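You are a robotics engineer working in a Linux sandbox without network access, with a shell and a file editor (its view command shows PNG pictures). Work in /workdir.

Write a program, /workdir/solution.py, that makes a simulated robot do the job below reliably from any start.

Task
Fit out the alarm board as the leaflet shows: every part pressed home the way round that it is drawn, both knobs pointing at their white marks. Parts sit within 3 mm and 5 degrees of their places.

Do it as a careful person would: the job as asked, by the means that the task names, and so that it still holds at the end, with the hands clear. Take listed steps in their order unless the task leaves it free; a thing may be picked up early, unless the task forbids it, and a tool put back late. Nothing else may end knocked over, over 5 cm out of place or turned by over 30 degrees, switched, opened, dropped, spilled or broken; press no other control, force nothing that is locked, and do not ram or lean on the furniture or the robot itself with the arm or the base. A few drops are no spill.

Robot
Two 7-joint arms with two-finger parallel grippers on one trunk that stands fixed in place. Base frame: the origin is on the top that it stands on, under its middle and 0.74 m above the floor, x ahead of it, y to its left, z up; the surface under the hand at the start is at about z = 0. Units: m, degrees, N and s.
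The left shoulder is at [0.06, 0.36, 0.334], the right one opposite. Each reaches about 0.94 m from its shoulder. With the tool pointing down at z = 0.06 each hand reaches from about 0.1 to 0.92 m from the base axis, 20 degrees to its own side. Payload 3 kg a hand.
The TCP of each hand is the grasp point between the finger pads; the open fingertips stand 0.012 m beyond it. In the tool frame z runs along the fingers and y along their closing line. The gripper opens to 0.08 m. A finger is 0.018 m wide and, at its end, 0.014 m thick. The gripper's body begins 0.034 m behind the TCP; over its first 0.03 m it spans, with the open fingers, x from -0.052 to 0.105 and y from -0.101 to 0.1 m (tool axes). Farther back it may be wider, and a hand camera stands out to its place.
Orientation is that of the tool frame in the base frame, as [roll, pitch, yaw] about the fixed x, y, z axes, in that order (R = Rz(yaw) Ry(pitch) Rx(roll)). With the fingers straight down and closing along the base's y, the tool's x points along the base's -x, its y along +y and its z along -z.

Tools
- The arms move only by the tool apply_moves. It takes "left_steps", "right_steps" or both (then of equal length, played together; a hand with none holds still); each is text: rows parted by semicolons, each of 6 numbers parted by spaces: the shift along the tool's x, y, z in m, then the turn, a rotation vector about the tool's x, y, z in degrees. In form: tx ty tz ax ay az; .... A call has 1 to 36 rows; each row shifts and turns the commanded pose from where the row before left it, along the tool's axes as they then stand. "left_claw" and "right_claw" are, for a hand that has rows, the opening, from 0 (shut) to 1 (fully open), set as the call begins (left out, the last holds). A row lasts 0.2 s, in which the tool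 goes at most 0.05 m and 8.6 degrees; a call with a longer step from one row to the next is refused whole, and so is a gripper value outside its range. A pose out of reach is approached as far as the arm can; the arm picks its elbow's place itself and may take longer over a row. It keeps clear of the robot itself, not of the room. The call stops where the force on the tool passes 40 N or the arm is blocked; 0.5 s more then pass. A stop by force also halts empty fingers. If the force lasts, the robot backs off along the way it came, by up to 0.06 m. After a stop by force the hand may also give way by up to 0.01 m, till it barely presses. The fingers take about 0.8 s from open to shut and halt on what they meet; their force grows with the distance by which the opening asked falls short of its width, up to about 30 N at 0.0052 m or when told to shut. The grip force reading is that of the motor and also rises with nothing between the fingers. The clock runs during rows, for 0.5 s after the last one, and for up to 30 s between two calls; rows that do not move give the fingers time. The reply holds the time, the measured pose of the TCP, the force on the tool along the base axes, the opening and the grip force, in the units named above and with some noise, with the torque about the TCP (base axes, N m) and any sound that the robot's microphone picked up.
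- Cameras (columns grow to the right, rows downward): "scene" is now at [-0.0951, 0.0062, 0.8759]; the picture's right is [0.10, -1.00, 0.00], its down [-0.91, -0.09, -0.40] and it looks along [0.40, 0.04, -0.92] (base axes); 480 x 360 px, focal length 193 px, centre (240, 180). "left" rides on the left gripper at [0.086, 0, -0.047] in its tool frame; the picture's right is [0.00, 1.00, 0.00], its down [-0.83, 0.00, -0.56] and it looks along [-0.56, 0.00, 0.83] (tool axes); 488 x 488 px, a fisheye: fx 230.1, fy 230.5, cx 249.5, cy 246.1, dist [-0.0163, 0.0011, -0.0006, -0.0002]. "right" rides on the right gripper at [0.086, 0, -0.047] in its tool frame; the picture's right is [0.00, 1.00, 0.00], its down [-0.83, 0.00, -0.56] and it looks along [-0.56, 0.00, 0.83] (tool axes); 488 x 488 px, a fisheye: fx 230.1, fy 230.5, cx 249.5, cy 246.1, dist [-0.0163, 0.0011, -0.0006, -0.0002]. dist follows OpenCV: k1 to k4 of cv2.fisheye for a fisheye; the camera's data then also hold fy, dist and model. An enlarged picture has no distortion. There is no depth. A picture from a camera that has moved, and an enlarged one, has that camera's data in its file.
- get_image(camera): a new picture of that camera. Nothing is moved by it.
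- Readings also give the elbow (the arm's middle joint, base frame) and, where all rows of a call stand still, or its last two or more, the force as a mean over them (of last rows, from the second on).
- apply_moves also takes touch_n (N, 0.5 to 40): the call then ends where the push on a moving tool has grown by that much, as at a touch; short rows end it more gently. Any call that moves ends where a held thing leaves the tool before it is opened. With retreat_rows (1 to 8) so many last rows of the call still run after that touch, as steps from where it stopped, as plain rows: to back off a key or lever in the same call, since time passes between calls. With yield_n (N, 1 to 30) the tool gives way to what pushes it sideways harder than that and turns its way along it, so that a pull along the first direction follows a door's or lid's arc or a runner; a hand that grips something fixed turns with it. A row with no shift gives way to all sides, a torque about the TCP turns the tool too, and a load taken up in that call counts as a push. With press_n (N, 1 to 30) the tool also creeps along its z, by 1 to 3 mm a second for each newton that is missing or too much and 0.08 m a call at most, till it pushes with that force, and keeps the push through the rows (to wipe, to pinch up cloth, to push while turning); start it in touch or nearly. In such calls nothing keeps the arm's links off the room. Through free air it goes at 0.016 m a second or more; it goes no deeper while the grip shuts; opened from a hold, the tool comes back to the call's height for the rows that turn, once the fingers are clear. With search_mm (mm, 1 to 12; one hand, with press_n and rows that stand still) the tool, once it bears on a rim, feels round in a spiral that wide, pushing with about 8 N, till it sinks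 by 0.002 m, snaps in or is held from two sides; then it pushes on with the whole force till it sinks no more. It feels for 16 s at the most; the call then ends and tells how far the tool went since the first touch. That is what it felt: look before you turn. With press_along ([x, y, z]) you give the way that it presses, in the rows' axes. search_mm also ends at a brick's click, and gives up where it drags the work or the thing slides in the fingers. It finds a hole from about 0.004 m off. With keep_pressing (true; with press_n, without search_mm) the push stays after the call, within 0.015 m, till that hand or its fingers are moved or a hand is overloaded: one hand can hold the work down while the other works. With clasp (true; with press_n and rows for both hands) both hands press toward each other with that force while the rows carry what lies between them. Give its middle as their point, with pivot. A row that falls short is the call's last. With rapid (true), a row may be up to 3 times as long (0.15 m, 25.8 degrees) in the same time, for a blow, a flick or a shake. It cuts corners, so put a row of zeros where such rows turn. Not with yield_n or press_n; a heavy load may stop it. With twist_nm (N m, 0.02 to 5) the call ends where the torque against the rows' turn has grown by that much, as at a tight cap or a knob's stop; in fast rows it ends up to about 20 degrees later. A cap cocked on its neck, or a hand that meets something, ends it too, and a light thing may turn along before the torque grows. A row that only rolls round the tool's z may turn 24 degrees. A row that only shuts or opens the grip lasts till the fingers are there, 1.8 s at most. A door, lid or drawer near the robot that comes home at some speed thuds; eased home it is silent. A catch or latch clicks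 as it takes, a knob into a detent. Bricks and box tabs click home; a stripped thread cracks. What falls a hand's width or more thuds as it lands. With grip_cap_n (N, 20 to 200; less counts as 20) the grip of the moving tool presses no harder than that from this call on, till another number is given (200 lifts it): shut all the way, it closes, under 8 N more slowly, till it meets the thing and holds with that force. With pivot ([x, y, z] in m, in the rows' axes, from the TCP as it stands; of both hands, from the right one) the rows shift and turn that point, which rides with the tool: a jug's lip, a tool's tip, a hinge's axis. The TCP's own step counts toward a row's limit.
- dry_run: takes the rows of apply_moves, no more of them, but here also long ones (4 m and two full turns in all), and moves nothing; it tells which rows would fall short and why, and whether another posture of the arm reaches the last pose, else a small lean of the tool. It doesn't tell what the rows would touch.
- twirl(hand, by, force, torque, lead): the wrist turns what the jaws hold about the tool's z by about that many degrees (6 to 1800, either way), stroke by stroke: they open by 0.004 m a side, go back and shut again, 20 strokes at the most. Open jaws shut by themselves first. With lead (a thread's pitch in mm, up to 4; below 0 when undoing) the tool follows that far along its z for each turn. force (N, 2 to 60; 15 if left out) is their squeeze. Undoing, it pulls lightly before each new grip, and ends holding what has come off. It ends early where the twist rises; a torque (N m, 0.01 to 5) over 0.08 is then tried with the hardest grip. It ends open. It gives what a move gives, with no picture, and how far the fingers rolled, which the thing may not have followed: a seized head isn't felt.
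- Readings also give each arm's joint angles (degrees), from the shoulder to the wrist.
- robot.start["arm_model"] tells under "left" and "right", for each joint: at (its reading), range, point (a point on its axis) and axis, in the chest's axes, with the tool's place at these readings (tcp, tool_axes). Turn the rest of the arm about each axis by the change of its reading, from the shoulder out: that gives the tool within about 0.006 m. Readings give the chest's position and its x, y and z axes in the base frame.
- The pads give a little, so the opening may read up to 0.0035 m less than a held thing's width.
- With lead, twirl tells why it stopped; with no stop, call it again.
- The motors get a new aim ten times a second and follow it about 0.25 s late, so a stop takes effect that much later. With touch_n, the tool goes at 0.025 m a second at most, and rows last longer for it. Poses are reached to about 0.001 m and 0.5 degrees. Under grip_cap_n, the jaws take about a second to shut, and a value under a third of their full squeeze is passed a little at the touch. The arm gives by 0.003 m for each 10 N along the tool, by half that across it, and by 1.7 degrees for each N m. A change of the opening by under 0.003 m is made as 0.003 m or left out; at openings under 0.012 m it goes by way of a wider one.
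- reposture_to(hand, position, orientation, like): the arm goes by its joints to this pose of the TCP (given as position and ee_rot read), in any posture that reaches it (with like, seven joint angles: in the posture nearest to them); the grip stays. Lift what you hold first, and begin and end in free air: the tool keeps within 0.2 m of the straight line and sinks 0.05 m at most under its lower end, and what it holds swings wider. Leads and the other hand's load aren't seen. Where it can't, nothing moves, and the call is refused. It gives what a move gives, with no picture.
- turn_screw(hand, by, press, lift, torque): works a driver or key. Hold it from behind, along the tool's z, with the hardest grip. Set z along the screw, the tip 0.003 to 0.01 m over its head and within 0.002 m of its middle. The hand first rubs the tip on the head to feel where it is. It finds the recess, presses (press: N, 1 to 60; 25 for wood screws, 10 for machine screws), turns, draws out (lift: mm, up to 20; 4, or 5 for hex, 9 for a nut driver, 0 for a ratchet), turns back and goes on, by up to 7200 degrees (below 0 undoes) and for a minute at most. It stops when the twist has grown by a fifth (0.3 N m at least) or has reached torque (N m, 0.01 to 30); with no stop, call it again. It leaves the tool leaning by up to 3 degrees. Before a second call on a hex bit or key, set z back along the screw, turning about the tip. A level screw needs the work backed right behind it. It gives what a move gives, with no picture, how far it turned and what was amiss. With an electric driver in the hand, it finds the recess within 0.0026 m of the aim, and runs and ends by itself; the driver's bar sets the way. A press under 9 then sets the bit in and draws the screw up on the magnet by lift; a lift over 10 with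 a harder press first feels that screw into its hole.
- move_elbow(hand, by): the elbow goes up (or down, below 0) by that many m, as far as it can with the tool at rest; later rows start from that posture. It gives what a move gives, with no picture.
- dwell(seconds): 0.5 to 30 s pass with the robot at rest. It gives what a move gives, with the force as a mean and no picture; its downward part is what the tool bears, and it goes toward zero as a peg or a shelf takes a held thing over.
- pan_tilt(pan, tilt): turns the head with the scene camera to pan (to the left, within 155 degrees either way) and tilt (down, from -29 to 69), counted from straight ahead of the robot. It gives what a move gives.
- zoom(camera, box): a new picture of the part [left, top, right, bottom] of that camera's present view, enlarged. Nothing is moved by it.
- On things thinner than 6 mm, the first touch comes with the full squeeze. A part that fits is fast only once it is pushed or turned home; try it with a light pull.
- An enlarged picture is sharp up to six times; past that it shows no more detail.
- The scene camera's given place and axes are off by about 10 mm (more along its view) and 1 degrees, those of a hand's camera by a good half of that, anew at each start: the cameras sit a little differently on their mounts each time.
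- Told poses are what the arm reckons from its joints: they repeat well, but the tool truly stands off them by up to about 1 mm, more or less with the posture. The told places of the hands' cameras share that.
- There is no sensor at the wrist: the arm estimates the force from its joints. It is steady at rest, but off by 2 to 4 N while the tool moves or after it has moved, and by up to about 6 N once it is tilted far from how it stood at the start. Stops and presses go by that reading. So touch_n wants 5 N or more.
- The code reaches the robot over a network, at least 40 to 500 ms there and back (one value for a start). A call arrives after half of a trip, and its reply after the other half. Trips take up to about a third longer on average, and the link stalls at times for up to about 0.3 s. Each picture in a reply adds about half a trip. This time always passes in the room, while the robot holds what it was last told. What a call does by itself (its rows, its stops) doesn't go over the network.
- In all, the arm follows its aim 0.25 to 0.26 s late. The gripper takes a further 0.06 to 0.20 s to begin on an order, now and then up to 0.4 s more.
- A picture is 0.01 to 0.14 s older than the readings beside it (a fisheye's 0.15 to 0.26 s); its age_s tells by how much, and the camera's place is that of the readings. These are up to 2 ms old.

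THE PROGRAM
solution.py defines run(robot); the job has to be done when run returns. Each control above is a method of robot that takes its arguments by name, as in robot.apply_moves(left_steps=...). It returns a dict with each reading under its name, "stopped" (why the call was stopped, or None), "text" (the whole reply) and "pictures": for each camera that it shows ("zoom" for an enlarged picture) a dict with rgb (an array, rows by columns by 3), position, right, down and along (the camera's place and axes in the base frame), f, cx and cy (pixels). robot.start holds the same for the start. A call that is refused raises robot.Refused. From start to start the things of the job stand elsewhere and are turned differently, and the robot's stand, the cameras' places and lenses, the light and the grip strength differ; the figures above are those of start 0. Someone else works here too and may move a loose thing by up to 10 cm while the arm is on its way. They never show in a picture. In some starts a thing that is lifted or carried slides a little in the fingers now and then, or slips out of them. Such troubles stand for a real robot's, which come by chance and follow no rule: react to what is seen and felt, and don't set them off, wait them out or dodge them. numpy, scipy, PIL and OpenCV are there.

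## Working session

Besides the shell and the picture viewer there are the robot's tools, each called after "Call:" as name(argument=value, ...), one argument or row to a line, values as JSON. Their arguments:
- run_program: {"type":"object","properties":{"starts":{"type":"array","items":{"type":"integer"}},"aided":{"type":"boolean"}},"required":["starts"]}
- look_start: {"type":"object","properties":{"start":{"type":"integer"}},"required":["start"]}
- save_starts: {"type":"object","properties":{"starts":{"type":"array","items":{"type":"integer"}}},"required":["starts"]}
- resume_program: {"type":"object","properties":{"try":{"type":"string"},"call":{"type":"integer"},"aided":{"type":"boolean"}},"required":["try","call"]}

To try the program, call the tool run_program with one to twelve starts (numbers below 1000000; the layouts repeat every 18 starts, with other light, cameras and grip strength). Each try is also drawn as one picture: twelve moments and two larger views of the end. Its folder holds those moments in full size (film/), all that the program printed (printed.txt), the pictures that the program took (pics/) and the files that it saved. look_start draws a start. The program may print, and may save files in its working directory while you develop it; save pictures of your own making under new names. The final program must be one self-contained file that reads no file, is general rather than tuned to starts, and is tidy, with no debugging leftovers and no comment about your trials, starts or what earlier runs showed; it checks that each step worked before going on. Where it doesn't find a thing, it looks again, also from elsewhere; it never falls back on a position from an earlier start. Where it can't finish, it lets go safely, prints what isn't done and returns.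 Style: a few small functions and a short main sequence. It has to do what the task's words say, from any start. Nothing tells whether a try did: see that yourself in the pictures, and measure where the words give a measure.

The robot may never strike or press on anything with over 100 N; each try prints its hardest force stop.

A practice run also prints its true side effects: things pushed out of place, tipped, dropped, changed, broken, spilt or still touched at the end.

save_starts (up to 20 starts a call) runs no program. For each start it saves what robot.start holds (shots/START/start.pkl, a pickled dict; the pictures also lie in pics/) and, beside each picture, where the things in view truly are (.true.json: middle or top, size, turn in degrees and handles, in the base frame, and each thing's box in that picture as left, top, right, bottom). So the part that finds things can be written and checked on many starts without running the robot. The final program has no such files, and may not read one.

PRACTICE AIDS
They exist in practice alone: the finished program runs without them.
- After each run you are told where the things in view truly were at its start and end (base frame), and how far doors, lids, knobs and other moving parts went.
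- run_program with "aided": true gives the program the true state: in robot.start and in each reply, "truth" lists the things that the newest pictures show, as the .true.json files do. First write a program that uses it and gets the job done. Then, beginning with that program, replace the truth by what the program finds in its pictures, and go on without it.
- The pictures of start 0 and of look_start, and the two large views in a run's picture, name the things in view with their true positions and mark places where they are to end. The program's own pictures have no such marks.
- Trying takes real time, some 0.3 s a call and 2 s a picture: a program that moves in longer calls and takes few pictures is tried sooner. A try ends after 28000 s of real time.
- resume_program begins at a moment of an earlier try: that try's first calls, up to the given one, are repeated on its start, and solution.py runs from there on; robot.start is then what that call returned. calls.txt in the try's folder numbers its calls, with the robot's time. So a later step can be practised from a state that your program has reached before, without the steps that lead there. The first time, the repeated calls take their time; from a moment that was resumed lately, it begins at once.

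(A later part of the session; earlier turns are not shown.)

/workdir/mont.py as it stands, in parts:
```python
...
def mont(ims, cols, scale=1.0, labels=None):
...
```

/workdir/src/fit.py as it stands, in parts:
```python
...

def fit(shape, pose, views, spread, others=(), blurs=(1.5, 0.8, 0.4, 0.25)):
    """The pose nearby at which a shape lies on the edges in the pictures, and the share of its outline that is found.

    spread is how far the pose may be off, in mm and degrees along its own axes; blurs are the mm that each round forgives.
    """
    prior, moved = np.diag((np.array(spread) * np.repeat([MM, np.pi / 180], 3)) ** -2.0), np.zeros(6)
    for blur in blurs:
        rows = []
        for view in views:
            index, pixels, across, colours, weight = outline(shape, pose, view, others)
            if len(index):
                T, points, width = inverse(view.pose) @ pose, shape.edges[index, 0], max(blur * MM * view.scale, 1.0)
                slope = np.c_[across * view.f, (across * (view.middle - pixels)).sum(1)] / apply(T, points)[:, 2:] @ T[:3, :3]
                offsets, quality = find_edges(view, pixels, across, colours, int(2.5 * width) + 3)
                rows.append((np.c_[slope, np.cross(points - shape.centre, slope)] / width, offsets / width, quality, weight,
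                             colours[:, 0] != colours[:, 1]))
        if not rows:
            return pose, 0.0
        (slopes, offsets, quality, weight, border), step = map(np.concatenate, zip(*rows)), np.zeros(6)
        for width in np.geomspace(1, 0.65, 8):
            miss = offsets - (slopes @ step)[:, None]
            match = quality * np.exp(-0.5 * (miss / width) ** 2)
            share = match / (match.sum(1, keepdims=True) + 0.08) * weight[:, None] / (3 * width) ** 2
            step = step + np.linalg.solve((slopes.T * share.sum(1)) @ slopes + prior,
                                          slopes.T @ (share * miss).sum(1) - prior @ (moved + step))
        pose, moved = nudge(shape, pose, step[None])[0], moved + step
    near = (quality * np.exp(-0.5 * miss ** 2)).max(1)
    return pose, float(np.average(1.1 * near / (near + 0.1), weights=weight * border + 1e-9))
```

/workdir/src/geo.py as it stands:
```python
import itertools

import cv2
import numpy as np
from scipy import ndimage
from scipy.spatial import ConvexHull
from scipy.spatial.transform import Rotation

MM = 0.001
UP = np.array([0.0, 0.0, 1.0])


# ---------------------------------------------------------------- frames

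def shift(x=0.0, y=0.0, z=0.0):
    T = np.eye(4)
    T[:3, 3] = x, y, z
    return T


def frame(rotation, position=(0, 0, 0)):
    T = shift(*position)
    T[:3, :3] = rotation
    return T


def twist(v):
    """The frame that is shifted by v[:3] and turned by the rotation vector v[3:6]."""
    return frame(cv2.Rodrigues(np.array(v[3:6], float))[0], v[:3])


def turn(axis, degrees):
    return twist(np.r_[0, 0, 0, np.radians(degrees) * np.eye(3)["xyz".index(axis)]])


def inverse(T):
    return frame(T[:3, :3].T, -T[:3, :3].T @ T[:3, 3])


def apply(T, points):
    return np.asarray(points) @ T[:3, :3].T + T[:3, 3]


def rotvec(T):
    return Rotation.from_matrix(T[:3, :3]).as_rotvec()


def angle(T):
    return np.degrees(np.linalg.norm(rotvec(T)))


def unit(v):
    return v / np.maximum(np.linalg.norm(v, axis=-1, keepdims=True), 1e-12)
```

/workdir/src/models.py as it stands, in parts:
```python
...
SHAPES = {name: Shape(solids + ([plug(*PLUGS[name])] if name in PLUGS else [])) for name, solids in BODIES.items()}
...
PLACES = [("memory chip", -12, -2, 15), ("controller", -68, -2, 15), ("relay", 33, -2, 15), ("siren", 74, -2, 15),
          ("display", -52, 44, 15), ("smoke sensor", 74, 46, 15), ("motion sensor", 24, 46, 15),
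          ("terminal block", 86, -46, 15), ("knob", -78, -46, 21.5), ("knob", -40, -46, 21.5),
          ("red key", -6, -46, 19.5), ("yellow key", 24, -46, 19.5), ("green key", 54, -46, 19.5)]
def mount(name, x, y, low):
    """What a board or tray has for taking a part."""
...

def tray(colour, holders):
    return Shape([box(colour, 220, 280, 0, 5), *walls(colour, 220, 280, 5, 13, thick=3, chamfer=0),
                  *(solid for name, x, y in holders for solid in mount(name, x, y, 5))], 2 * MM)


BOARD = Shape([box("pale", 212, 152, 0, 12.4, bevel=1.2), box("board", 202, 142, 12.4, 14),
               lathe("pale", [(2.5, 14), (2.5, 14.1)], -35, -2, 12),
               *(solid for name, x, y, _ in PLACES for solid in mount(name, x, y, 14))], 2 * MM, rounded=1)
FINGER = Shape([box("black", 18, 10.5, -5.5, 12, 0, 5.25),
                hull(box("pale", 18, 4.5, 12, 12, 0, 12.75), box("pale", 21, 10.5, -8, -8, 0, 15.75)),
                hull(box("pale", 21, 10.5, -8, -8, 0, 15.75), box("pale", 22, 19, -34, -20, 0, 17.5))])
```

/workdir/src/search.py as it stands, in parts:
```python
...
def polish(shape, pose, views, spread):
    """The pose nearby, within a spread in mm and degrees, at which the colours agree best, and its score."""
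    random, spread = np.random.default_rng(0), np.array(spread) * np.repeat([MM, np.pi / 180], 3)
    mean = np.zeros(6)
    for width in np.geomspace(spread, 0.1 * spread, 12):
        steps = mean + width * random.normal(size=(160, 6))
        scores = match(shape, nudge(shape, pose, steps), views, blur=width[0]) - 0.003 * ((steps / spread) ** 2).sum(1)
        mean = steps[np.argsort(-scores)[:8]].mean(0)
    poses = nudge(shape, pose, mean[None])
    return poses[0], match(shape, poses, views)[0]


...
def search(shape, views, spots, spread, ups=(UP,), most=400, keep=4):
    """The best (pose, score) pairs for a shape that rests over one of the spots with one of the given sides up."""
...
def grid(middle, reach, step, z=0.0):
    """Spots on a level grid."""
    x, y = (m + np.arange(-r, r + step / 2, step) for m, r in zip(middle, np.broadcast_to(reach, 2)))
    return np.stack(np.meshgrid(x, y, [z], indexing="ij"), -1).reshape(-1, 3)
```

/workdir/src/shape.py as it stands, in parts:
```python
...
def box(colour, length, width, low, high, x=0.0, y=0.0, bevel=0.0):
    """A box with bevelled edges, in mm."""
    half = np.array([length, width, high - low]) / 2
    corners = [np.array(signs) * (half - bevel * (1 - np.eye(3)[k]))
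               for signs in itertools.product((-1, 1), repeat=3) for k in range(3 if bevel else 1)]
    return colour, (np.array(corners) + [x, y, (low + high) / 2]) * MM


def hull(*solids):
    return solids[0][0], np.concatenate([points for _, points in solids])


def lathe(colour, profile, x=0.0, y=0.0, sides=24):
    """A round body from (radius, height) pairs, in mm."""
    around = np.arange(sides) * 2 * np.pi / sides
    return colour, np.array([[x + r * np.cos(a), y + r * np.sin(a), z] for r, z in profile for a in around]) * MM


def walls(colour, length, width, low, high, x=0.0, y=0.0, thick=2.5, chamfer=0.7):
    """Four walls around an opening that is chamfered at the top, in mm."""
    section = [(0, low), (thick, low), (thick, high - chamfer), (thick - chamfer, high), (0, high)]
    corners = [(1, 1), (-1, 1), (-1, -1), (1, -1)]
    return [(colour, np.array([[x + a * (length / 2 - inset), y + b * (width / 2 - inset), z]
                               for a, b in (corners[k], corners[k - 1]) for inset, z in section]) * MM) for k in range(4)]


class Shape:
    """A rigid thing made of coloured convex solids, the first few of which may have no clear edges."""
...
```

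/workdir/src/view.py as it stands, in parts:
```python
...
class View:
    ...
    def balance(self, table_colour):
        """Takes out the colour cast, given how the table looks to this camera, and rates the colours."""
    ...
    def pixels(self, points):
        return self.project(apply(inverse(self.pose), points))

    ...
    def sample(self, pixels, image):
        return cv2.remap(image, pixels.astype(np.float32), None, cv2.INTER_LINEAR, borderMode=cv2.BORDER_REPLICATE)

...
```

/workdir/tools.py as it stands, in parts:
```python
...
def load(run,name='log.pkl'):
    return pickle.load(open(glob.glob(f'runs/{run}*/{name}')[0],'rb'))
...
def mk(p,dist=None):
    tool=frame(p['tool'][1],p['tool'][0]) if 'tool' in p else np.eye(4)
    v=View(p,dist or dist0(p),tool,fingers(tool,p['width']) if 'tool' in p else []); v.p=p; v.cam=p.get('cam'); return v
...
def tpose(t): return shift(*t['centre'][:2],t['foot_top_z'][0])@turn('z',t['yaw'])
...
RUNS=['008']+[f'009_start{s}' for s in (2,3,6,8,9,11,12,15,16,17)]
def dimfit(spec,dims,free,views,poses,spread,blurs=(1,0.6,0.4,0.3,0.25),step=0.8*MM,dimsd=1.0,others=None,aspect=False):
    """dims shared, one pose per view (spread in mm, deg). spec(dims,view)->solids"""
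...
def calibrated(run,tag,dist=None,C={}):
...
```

View /workdir/tmp/a.png

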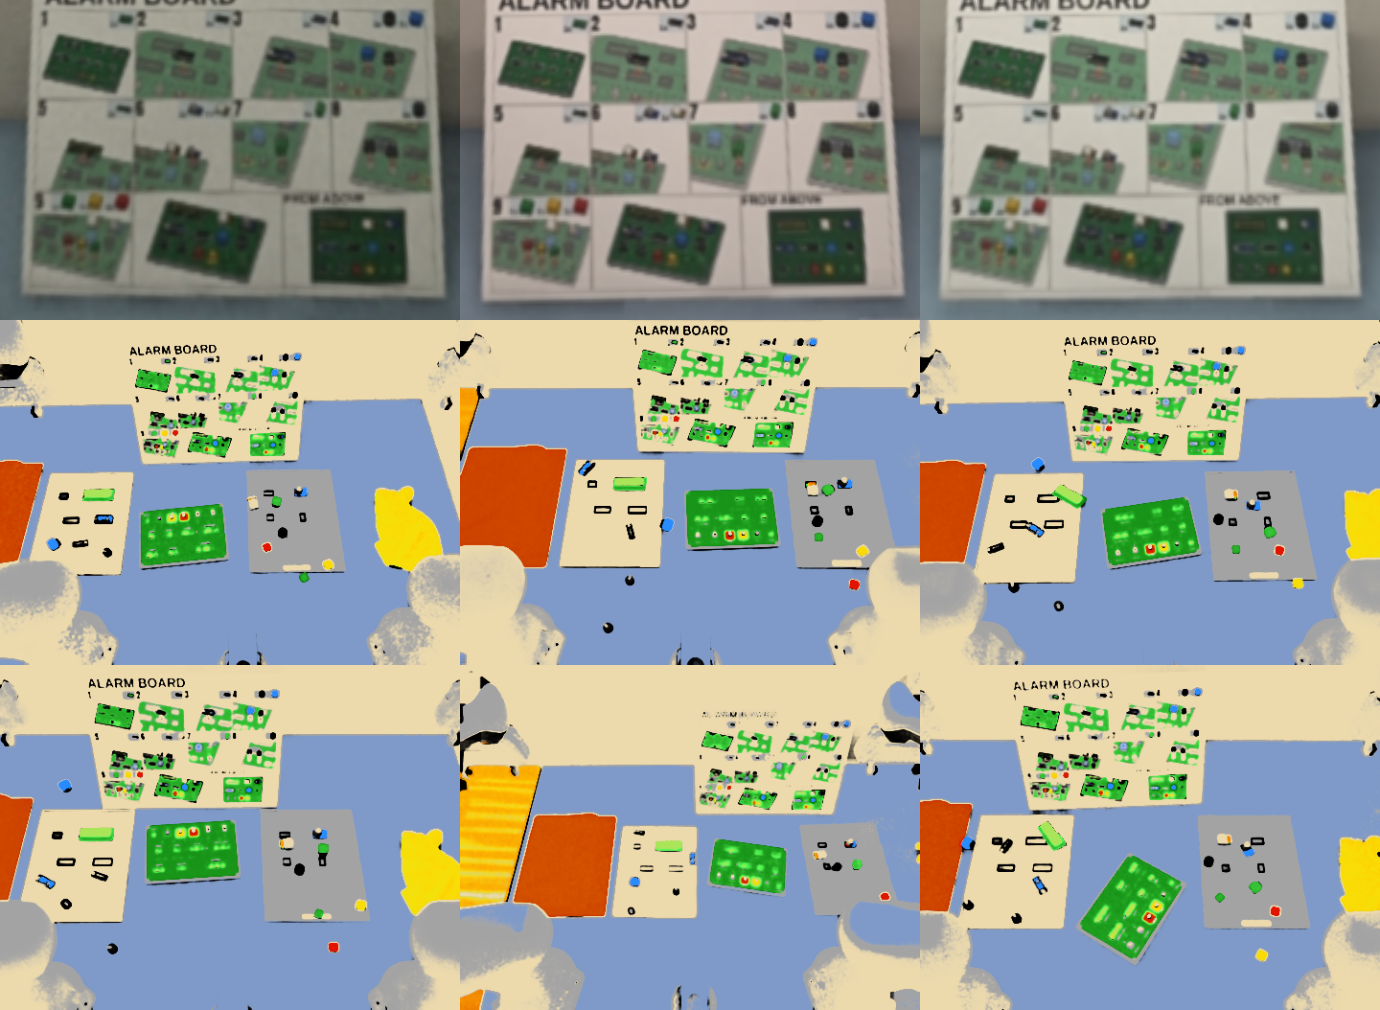

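```bash
cd /workdir && python3 - <<'E'
from tools import *
ims=[]
for run in RUNS[1:3]:
    L=load(run); T=load(run,'truth.pkl'); cal,tc,Bs=pickle.load(open('tmp/cals.pkl','rb'))[run]
    v=mk(L[0]).balance(tc['scene']); B=Bs['left']
    F=search(BOARD,[v],grid((0.35,0),(0.25,0.45),0.01),[8,8,6,1,1,5],most=150)
    P,s=fit(BOARD,F[0][0],[v],[5,5,8,1,1,3],blurs=(4,3,2,2)); v.pose=B@inverse(P)@v.pose
    Lf=tpose(T['alarm leaflet'])
    a,b=np.meshgrid(np.arange(-230,230,.66667)*MM,np.arange(320,-20,-.66667)*MM)
    X=apply(Lf,np.stack([a,-0.0965+b*np.sin(np.radians(27)),b*np.cos(np.radians(27))],-1))
    im=np.ascontiguousarray(v.sample(v.pixels(X),v.raw)[...,::-1].astype(np.uint8))
    for x in range(-200,201,50):
        for y in range(0,301,50): cv2.circle(im,(int((x+230)*1.5),int((320-y)*1.5)),2,(0,0,255),-1)
    ims.append(im)
cv2.imwrite('tmp/a.png',mont(ims,2,1))
for h,name,hold in (('left','beige',{'controller':(52,0),'display':(30,70),'memory chip':(-28,0),'relay':(-60,70)}),('right','grey',{'smoke sensor':(25,70),'motion sensor':(-55,70),'terminal block':(25,0),'siren':(-55,0)})):
    V=[];P=[]
    for run in RUNS:
        T=load(run,'truth.pkl')
        for v in calibrated(run,'survey'):
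            if v.cam==h: V.append(v); P.append(tpose(T[name+' parts tray']))
    d={f'{n[:3]}{k}':xy[i] for n,xy in hold.items() for i,k in enumerate('xy')}; d.update(t=3.,top=13.,ht=13.)
    def spec(d,v): return [box(name,220,280,0,5),*walls(name,220,280,5,d['top'],thick=d['t'],chamfer=0.01),*(s for n in hold for s in mount(n,d[n[:3]+'x'],d[n[:3]+'y'],d['ht']-8))]
    d,P=dimfit(spec,d,list(d)[:8],V,P,[1,1,.5,.1,.1,.5],blurs=(5,4,3,2,1.5),step=2*MM,dimsd=3)
    d,P=dimfit(spec,d,list(d),V,P,[1,1,.5,.1,.1,.5],blurs=(1,.7,.5,.5),step=2*MM)
E
```

```text
found 0.87 conx=51.92(0.15) cony=0.13(0.11) disx=29.89(0.23) disy=70.24(0.13) memx=-29.93(0.14) memy=0.05(0.10) relx=-61.85(0.16) rely=70.09(0.15) 
found 0.85 conx=51.66(0.10) cony=0.21 disx=29.73(0.14) disy=69.93 memx=-29.94 memy=0.20 relx=-61.81(0.10) rely=69.97(0.10) t=3.81 top=11.40(0.11) ht=14.35(0.29) 
found 0.86 smox=25.00(0.19) smoy=70.17(0.16) motx=-54.76(0.22) moty=70.27(0.18) terx=25.12(0.13) tery=0.19(0.17) sirx=-54.94(0.15) siry=0.19(0.15) 
found 0.82 smox=25.04(0.12) smoy=69.89(0.11) motx=-54.44(0.15) moty=69.93(0.12) terx=24.94 tery=0.22(0.10) sirx=-54.57(0.11) siry=0.21 t=3.85 top=11.53(0.12) ht=14.61(0.33) 
```

View /workdir/tmp/a.png

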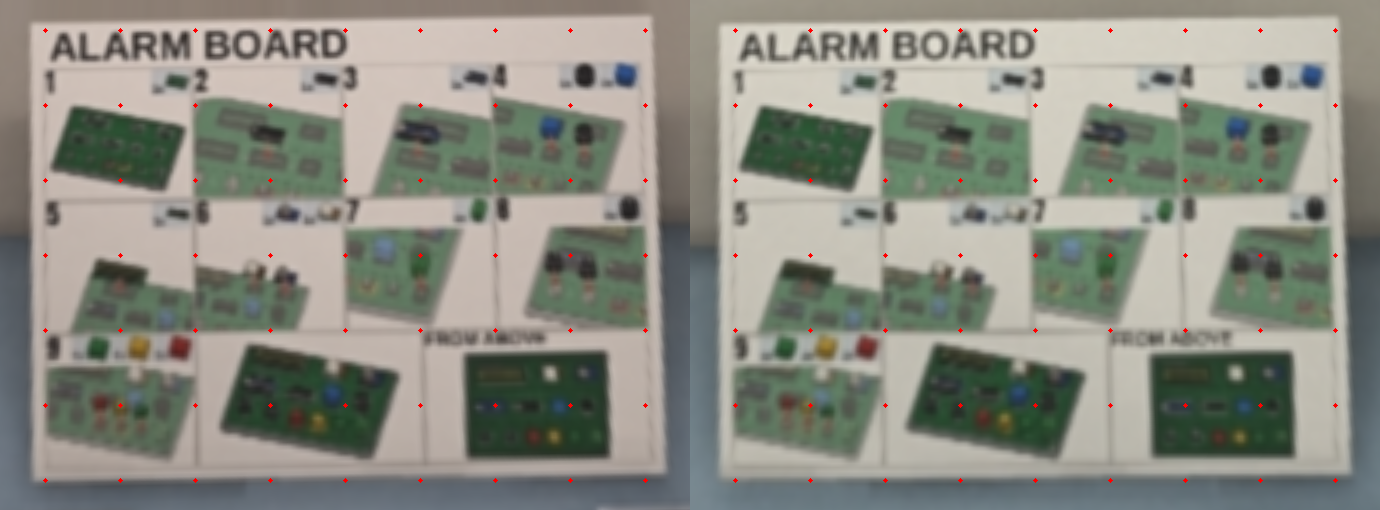

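```bash
cd /workdir
python3 - <<'E'
s=open('src/models.py').read()
i=s.index('def tray(')
s=s[:i]+'''def tray(colour, holders):
    return Shape([box(colour, 220, 280, 0, 5), *walls(colour, 220, 280, 5, 11.6, thick=3.8, chamfer=0),
                  *(solid for name, x, y in holders for solid in mount(name, x, y, 5))], 2 * MM)


def leaning(colour, width, height, x, y, high=0.0):
    """A patch of the leaflet, which leans back from its lower edge."""
    return colour, apply(turn("x", 63), box(colour, width, height, -1, high, x, y)[1])


BOARD = Shape([box("pale", 212, 152, 0, 12.4, bevel=1.2), box("board", 202, 142, 12.4, 14),
               lathe("pale", [(2.5, 14), (2.5, 14.1)], -35, -2, 12),
               *(solid for name, x, y, _ in PLACES for solid in mount(name, x, y, 14))], 2 * MM, rounded=1)
TRAYS = [tray("beige", [("controller", 52, 0), ("display", 30, 70), ("memory chip", -30, 0), ("relay", -62, 70)]),
         tray("grey", [("smoke sensor", 25, 70), ("motion sensor", -55, 70), ("terminal block", 25, 0), ("siren", -55, 0)])]
LEAFLET = Shape([*(leaning("beige", 420, 12, 0, y) for y in range(6, 300, 12)), leaning("board", 78, 48, -151, 216, 0.2),
                 leaning("board", 100, 62, -23, 50, 0.2), leaning("board", 94, 68, 128, 49, 0.2)], 20 * MM)
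TRUNK = Shape([*(lathe("pale", [(85, 0), (85, 400)], 60, y) for y in (-360, 360)), box("black", 120, 70, 0, 900, 5)], 50 * MM)
FINGER = Shape([box("black", 18, 9.5, -5.3, 10.5, 0, 4.25),
                hull(box("pale", 18, 4, 11, 11, 0, 11), box("pale", 19, 6, -6, -6, 0, 12)),
                hull(box("pale", 19, 6, -6, -6, 0, 12), box("pale", 22, 19, -34, -20, 0, 17.5))])

# How many ways round a part looks and fits the same.
SYMMETRY = {"relay": 2, "siren": 4, "red key": 4, "yellow key": 4, "green key": 4}

# Where parts can be gripped: the closing directions (0 is across y), the width, x and z of the middle of the gripped
# faces, half of their height, and how far the fingers may stand along them from the middle.
ALONG, ACROSS, ROUND = (90, 270), (0, 180), range(0, 360, 15)
KEY_GRIPS = [(ALONG + ACROSS, 16, 0, 6, 5, 0)]
GRIPS = {
    "memory chip": [(ACROSS, 14, 0, 9.5, 2.5, 10), (ALONG, 37, 0, 9.5, 2, 0)],
    "controller": [(ACROSS, 18.8, 0, 11.5, 4.5, 10), (ALONG, 44.8, 0, 7.8, 0.5, 0)],
    "relay": [(ACROSS, 17, 0, 16, 8, 0), (ALONG, 22, 0, 16, 8, 0)],
    "siren": [(ROUND, 23, 0, 15, 7, 0)],
    "display": [(ACROSS, 36, 0, 7.8, 0.8, 24), (ACROSS, 24.9, 0, 13, 3.6, 20), (ALONG, 70.8, 0, 13, 2, 0)],
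    "smoke sensor": [(ACROSS, 22, 0, 7.8, 0.8, 6), (ALONG, 33, 0, 7.8, 0.8, 0), (ROUND, 20, -5, 13, 1.5, 0)],
    "motion sensor": [(ACROSS, 25, 0, 7.8, 0.8, 6), (ALONG, 33, 0, 7.8, 0.8, 0), (ROUND, 21, -4, 17.5, 1.5, 0)],
    "terminal block": [(ACROSS, 22, 0, 16, 8, 0), (ALONG, 16, 0, 16, 8, 0)],
    "knob": [(ROUND, 20, 0, 8, 7, 0)], "red key": KEY_GRIPS, "yellow key": KEY_GRIPS, "green key": KEY_GRIPS}
'''
open('src/models.py','w').write(s)

s=open('src/fit.py').read()
s=s.replace('''def fit(shape, pose, views, spread, others=(), blurs=(1.5, 0.8, 0.4, 0.25)):''','''def fit(shape, pose, views, spread, others=(), blurs=(1.5, 0.8, 0.4, 0.25), axes=np.eye(4)):''')
s=s.replace('''    spread is how far the pose may be off, in mm and degrees along its own axes; blurs are the mm that each round forgives.
    """
    prior, moved = np.diag((np.array(spread) * np.repeat([MM, np.pi / 180], 3)) ** -2.0), np.zeros(6)
''','''    spread is how far the pose may be off, in mm and degrees along the axes; blurs are the mm that each round forgives.
    """
    stiffness = np.kron(np.eye(2), axes[:3, :3].T @ pose[:3, :3]) / metric(spread)[:, None]
    prior, moved = stiffness.T @ stiffness, np.zeros(6)
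''')
open('src/fit.py','w').write(s)
s=open('src/search.py').read()
s=s.replace("np.array(spread) * np.repeat([MM, np.pi / 180], 3)","metric(spread)")
open('src/search.py','w').write(s)
s=open('src/geo.py').read()
s=s.rstrip('\n')+'''


def level(T):
    """The frame put flat on the table."""
    return shift(*T[:2, 3]) @ turn("z", np.degrees(np.arctan2(T[1, 0], T[0, 0])))


def metric(spread):
    """Three lengths in mm and three angles in degrees, as metres and radians."""
    return np.array(spread) * np.repeat([MM, np.pi / 180], 3)


DOWN = turn("y", 180)
'''
open('src/geo.py','w').write(s)
E
cat > src/world.py <<'E'
from models import *
# ---------------------------------------------------------------- what stands where, and the room around it

CORNER, CELLS = np.array([-0.3, -1.1]), np.array([1300, 2200])
GAP = 2.5 * MM


def lattice(x, y, z, step):
    """Points all over a box that is given by its spans in mm."""
    points = np.array(list(itertools.product(*(np.linspace(a, b, int(np.ceil((b - a) / step)) + 1) for a, b in (x, y, z)))))
    return points[((points == points.min(0)) | (points == points.max(0))).any(1)] * MM


FINGER_POINTS = np.r_[lattice((-9, 9), (0, 17.5), (-6, 12), 3), lattice((-11, 11), (3, 23.5), (-14, -6), 5),
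                      lattice((-11, 11), (3, 29.5), (-34, -14), 7)]
HAND_POINTS = np.r_[lattice((-20, 20), (-96, 96), (-42, -34), 8), lattice((-26, 26), (-102, 102), (-105, -42), 13),
                    lattice((-51.5, -26), (-16, 16), (-92, -44.5), 8), lattice((26, 96), (-20, 20), (-64, -51), 8),
                    lattice((80, 105), (-20, 20), (-95, -64), 10)]


def finger_points(width):
    """Points all over the fingers, from where they hold something of that width to where they have let go of it."""
    points = FINGER_POINTS + [0, width / 2, 0]
    return np.r_[points, points * [1, -1, 1]]


class Terrain:
    """The height of everything on the table, on a grid of 1 mm."""

    def __init__(self, ground, things):
        heights = np.zeros_like(ground)
        for points in sorted((apply(pose, points) for shape, pose in things for _, points in shape.solids),
                             key=lambda points: points[:, 2].max()):
            corners = cv2.convexHull(((points[:, :2] - CORNER)[:, ::-1] / MM * 16).astype(np.int32))
            cv2.fillConvexPoly(heights, corners, float(points[:, 2].max()), shift=4)
        self.maps = {0: np.maximum(heights, ground)}
        coarse = cv2.dilate(self.maps[0], np.ones((11, 11), np.uint8))[::10, ::10]
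        dome = 0.065 ** 2 - (np.mgrid[-6:7, -6:7] ** 2).sum(0) * 1e-4
        self.under_balls = ndimage.grey_dilation(coarse, footprint=dome > 0, structure=np.sqrt(dome.clip(0)))

    def height(self, points, margin=0):
        """The highest ground within a margin (mm) around points; with a margin below 0, the lowest."""
        if margin not in self.maps:
            disc = cv2.getStructuringElement(cv2.MORPH_ELLIPSE if abs(margin) < 8 else cv2.MORPH_RECT, (2 * abs(margin) + 1,) * 2)
            self.maps[margin] = (cv2.dilate if margin > 0 else cv2.erode)(self.maps[0], disc)
        return self.maps[margin][self.cells(points, 1)]

    def cells(self, points, size):
        return tuple((((points[..., k] - CORNER[k]) / (size * MM)) + 0.5).astype(int).clip(0, CELLS[k] // size - 1) for k in (0, 1))

    def clearance(self, tools, points, margins):
        """For each margin and each pose of the tool, the least height of points of the hand above the ground."""
        tools, points = np.float32(tools), np.float32(points)
        placed = points @ tools[:, :3, :3].transpose(0, 2, 1) + tools[:, None, :3, 3]
        return np.array([(placed[..., 2] - self.height(placed, margin)).min(1) for margin in margins])

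    def crowding(self, tools, width):
        """A cost for how tight poses are for a hand that holds something of that width; infinite where it would touch."""
        fingers = self.clearance(tools, finger_points(width), (1, 2, 4)) < np.array([[0.3], [0.9], [1.9]]) * MM
        hand = self.clearance(tools, HAND_POINTS, (5, 12, 25)) < np.array([[1], [3], [3]]) * MM
        return np.where(fingers[0] | hand[0], np.inf, [1.5, 0.5] @ fingers[1:] + [1.5, 0.5] @ hand[1:])

    def headroom(self, balls):
        """For rows of balls that cover an arm, the least height above the ground."""
        return (balls[..., 2] - self.under_balls[self.cells(balls, 10)]).min(-1)


class Part:
    """A part, its place on the board, and where it lies now, if that is known."""

    def __init__(self, name, x, y, z):
        self.name, self.shape, self.place = name, SHAPES[name], shift(x * MM, y * MM, z * MM)
        self.pose, self.seated = None, False

    @property
    def middle(self):
        return apply(self.pose, self.shape.centre)


class World:
    """What is known of the table and the things on it."""

    def __init__(self):
        self.parts = [Part(*place) for place in PLACES]
        self.fixtures = {TRUNK: np.eye(4)}
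        self.ground = np.zeros(CELLS, np.float32)
        self.bare = np.zeros((0, 3))

    def things(self, without=None):
        """Shapes and poses of all that is known, but for one part or fixture."""
        for part in self.parts:
            if part.seated:
                part.pose = self.fixtures[BOARD] @ part.place
        return ([(shape, pose) for shape, pose in self.fixtures.items() if shape is not without]
                + [(part.shape, part.pose) for part in self.parts if part.pose is not None and part is not without])

    def terrain(self, without=None):
        return Terrain(self.ground, self.things(without))

    def seats(self, part):
        """The poses in which a part is home."""
        ways = SYMMETRY.get(part.name, 1)
        return np.array([self.fixtures[BOARD] @ part.place @ turn("z", 360 * k / ways) for k in range(ways)])
E
python3 - <<'E'
from tools import *
from world import *
print(len(FINGER_POINTS),len(HAND_POINTS))
import json
for s in range(18):
    t=json.load(open(f'shots/{s}/pics/000_scene.true.json')); th=t if isinstance(t,list) else t['things']
    print(s,[(x['name'],x.get('centre'),x.get('size')) for x in th if not any(k in x['name'] for k in ('tray','leaflet','board','chip','module','relay','siren','sensor','block','knob','key'))])
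E
```

```text
392 990
0 [('orange t-shirt', [0.375, 0.566, 0.007], None)]
1 []
2 [('yellow duster', [0.328, -0.593, 0.016], None)]
3 [('orange t-shirt', [0.374, 0.567, 0.007], None), ('yellow duster', [0.328, -0.493, 0.016], None)]
4 [('orange t-shirt', [0.375, 0.566, 0.007], None)]
5 []
6 [('orange t-shirt', [0.374, 0.617, 0.007], None)]
7 [('orange t-shirt', [0.375, 0.566, 0.007], None)]
8 []
9 [('orange t-shirt', [0.375, 0.566, 0.007], None)]
10 [('yellow duster', [0.328, -0.543, 0.016], None), ('orange t-shirt', [0.374, 0.517, 0.007], None)]
11 []
12 [('orange t-shirt', [0.375, 0.566, 0.007], None)]
13 []
14 [('yellow duster', [0.328, -0.593, 0.016], None), ('orange t-shirt', [0.375, 0.467, 0.007], None)]
15 []
16 [('orange t-shirt', [0.375, 0.666, 0.007], None)]
17 [('yellow duster', [0.328, -0.693, 0.016], None)]
```

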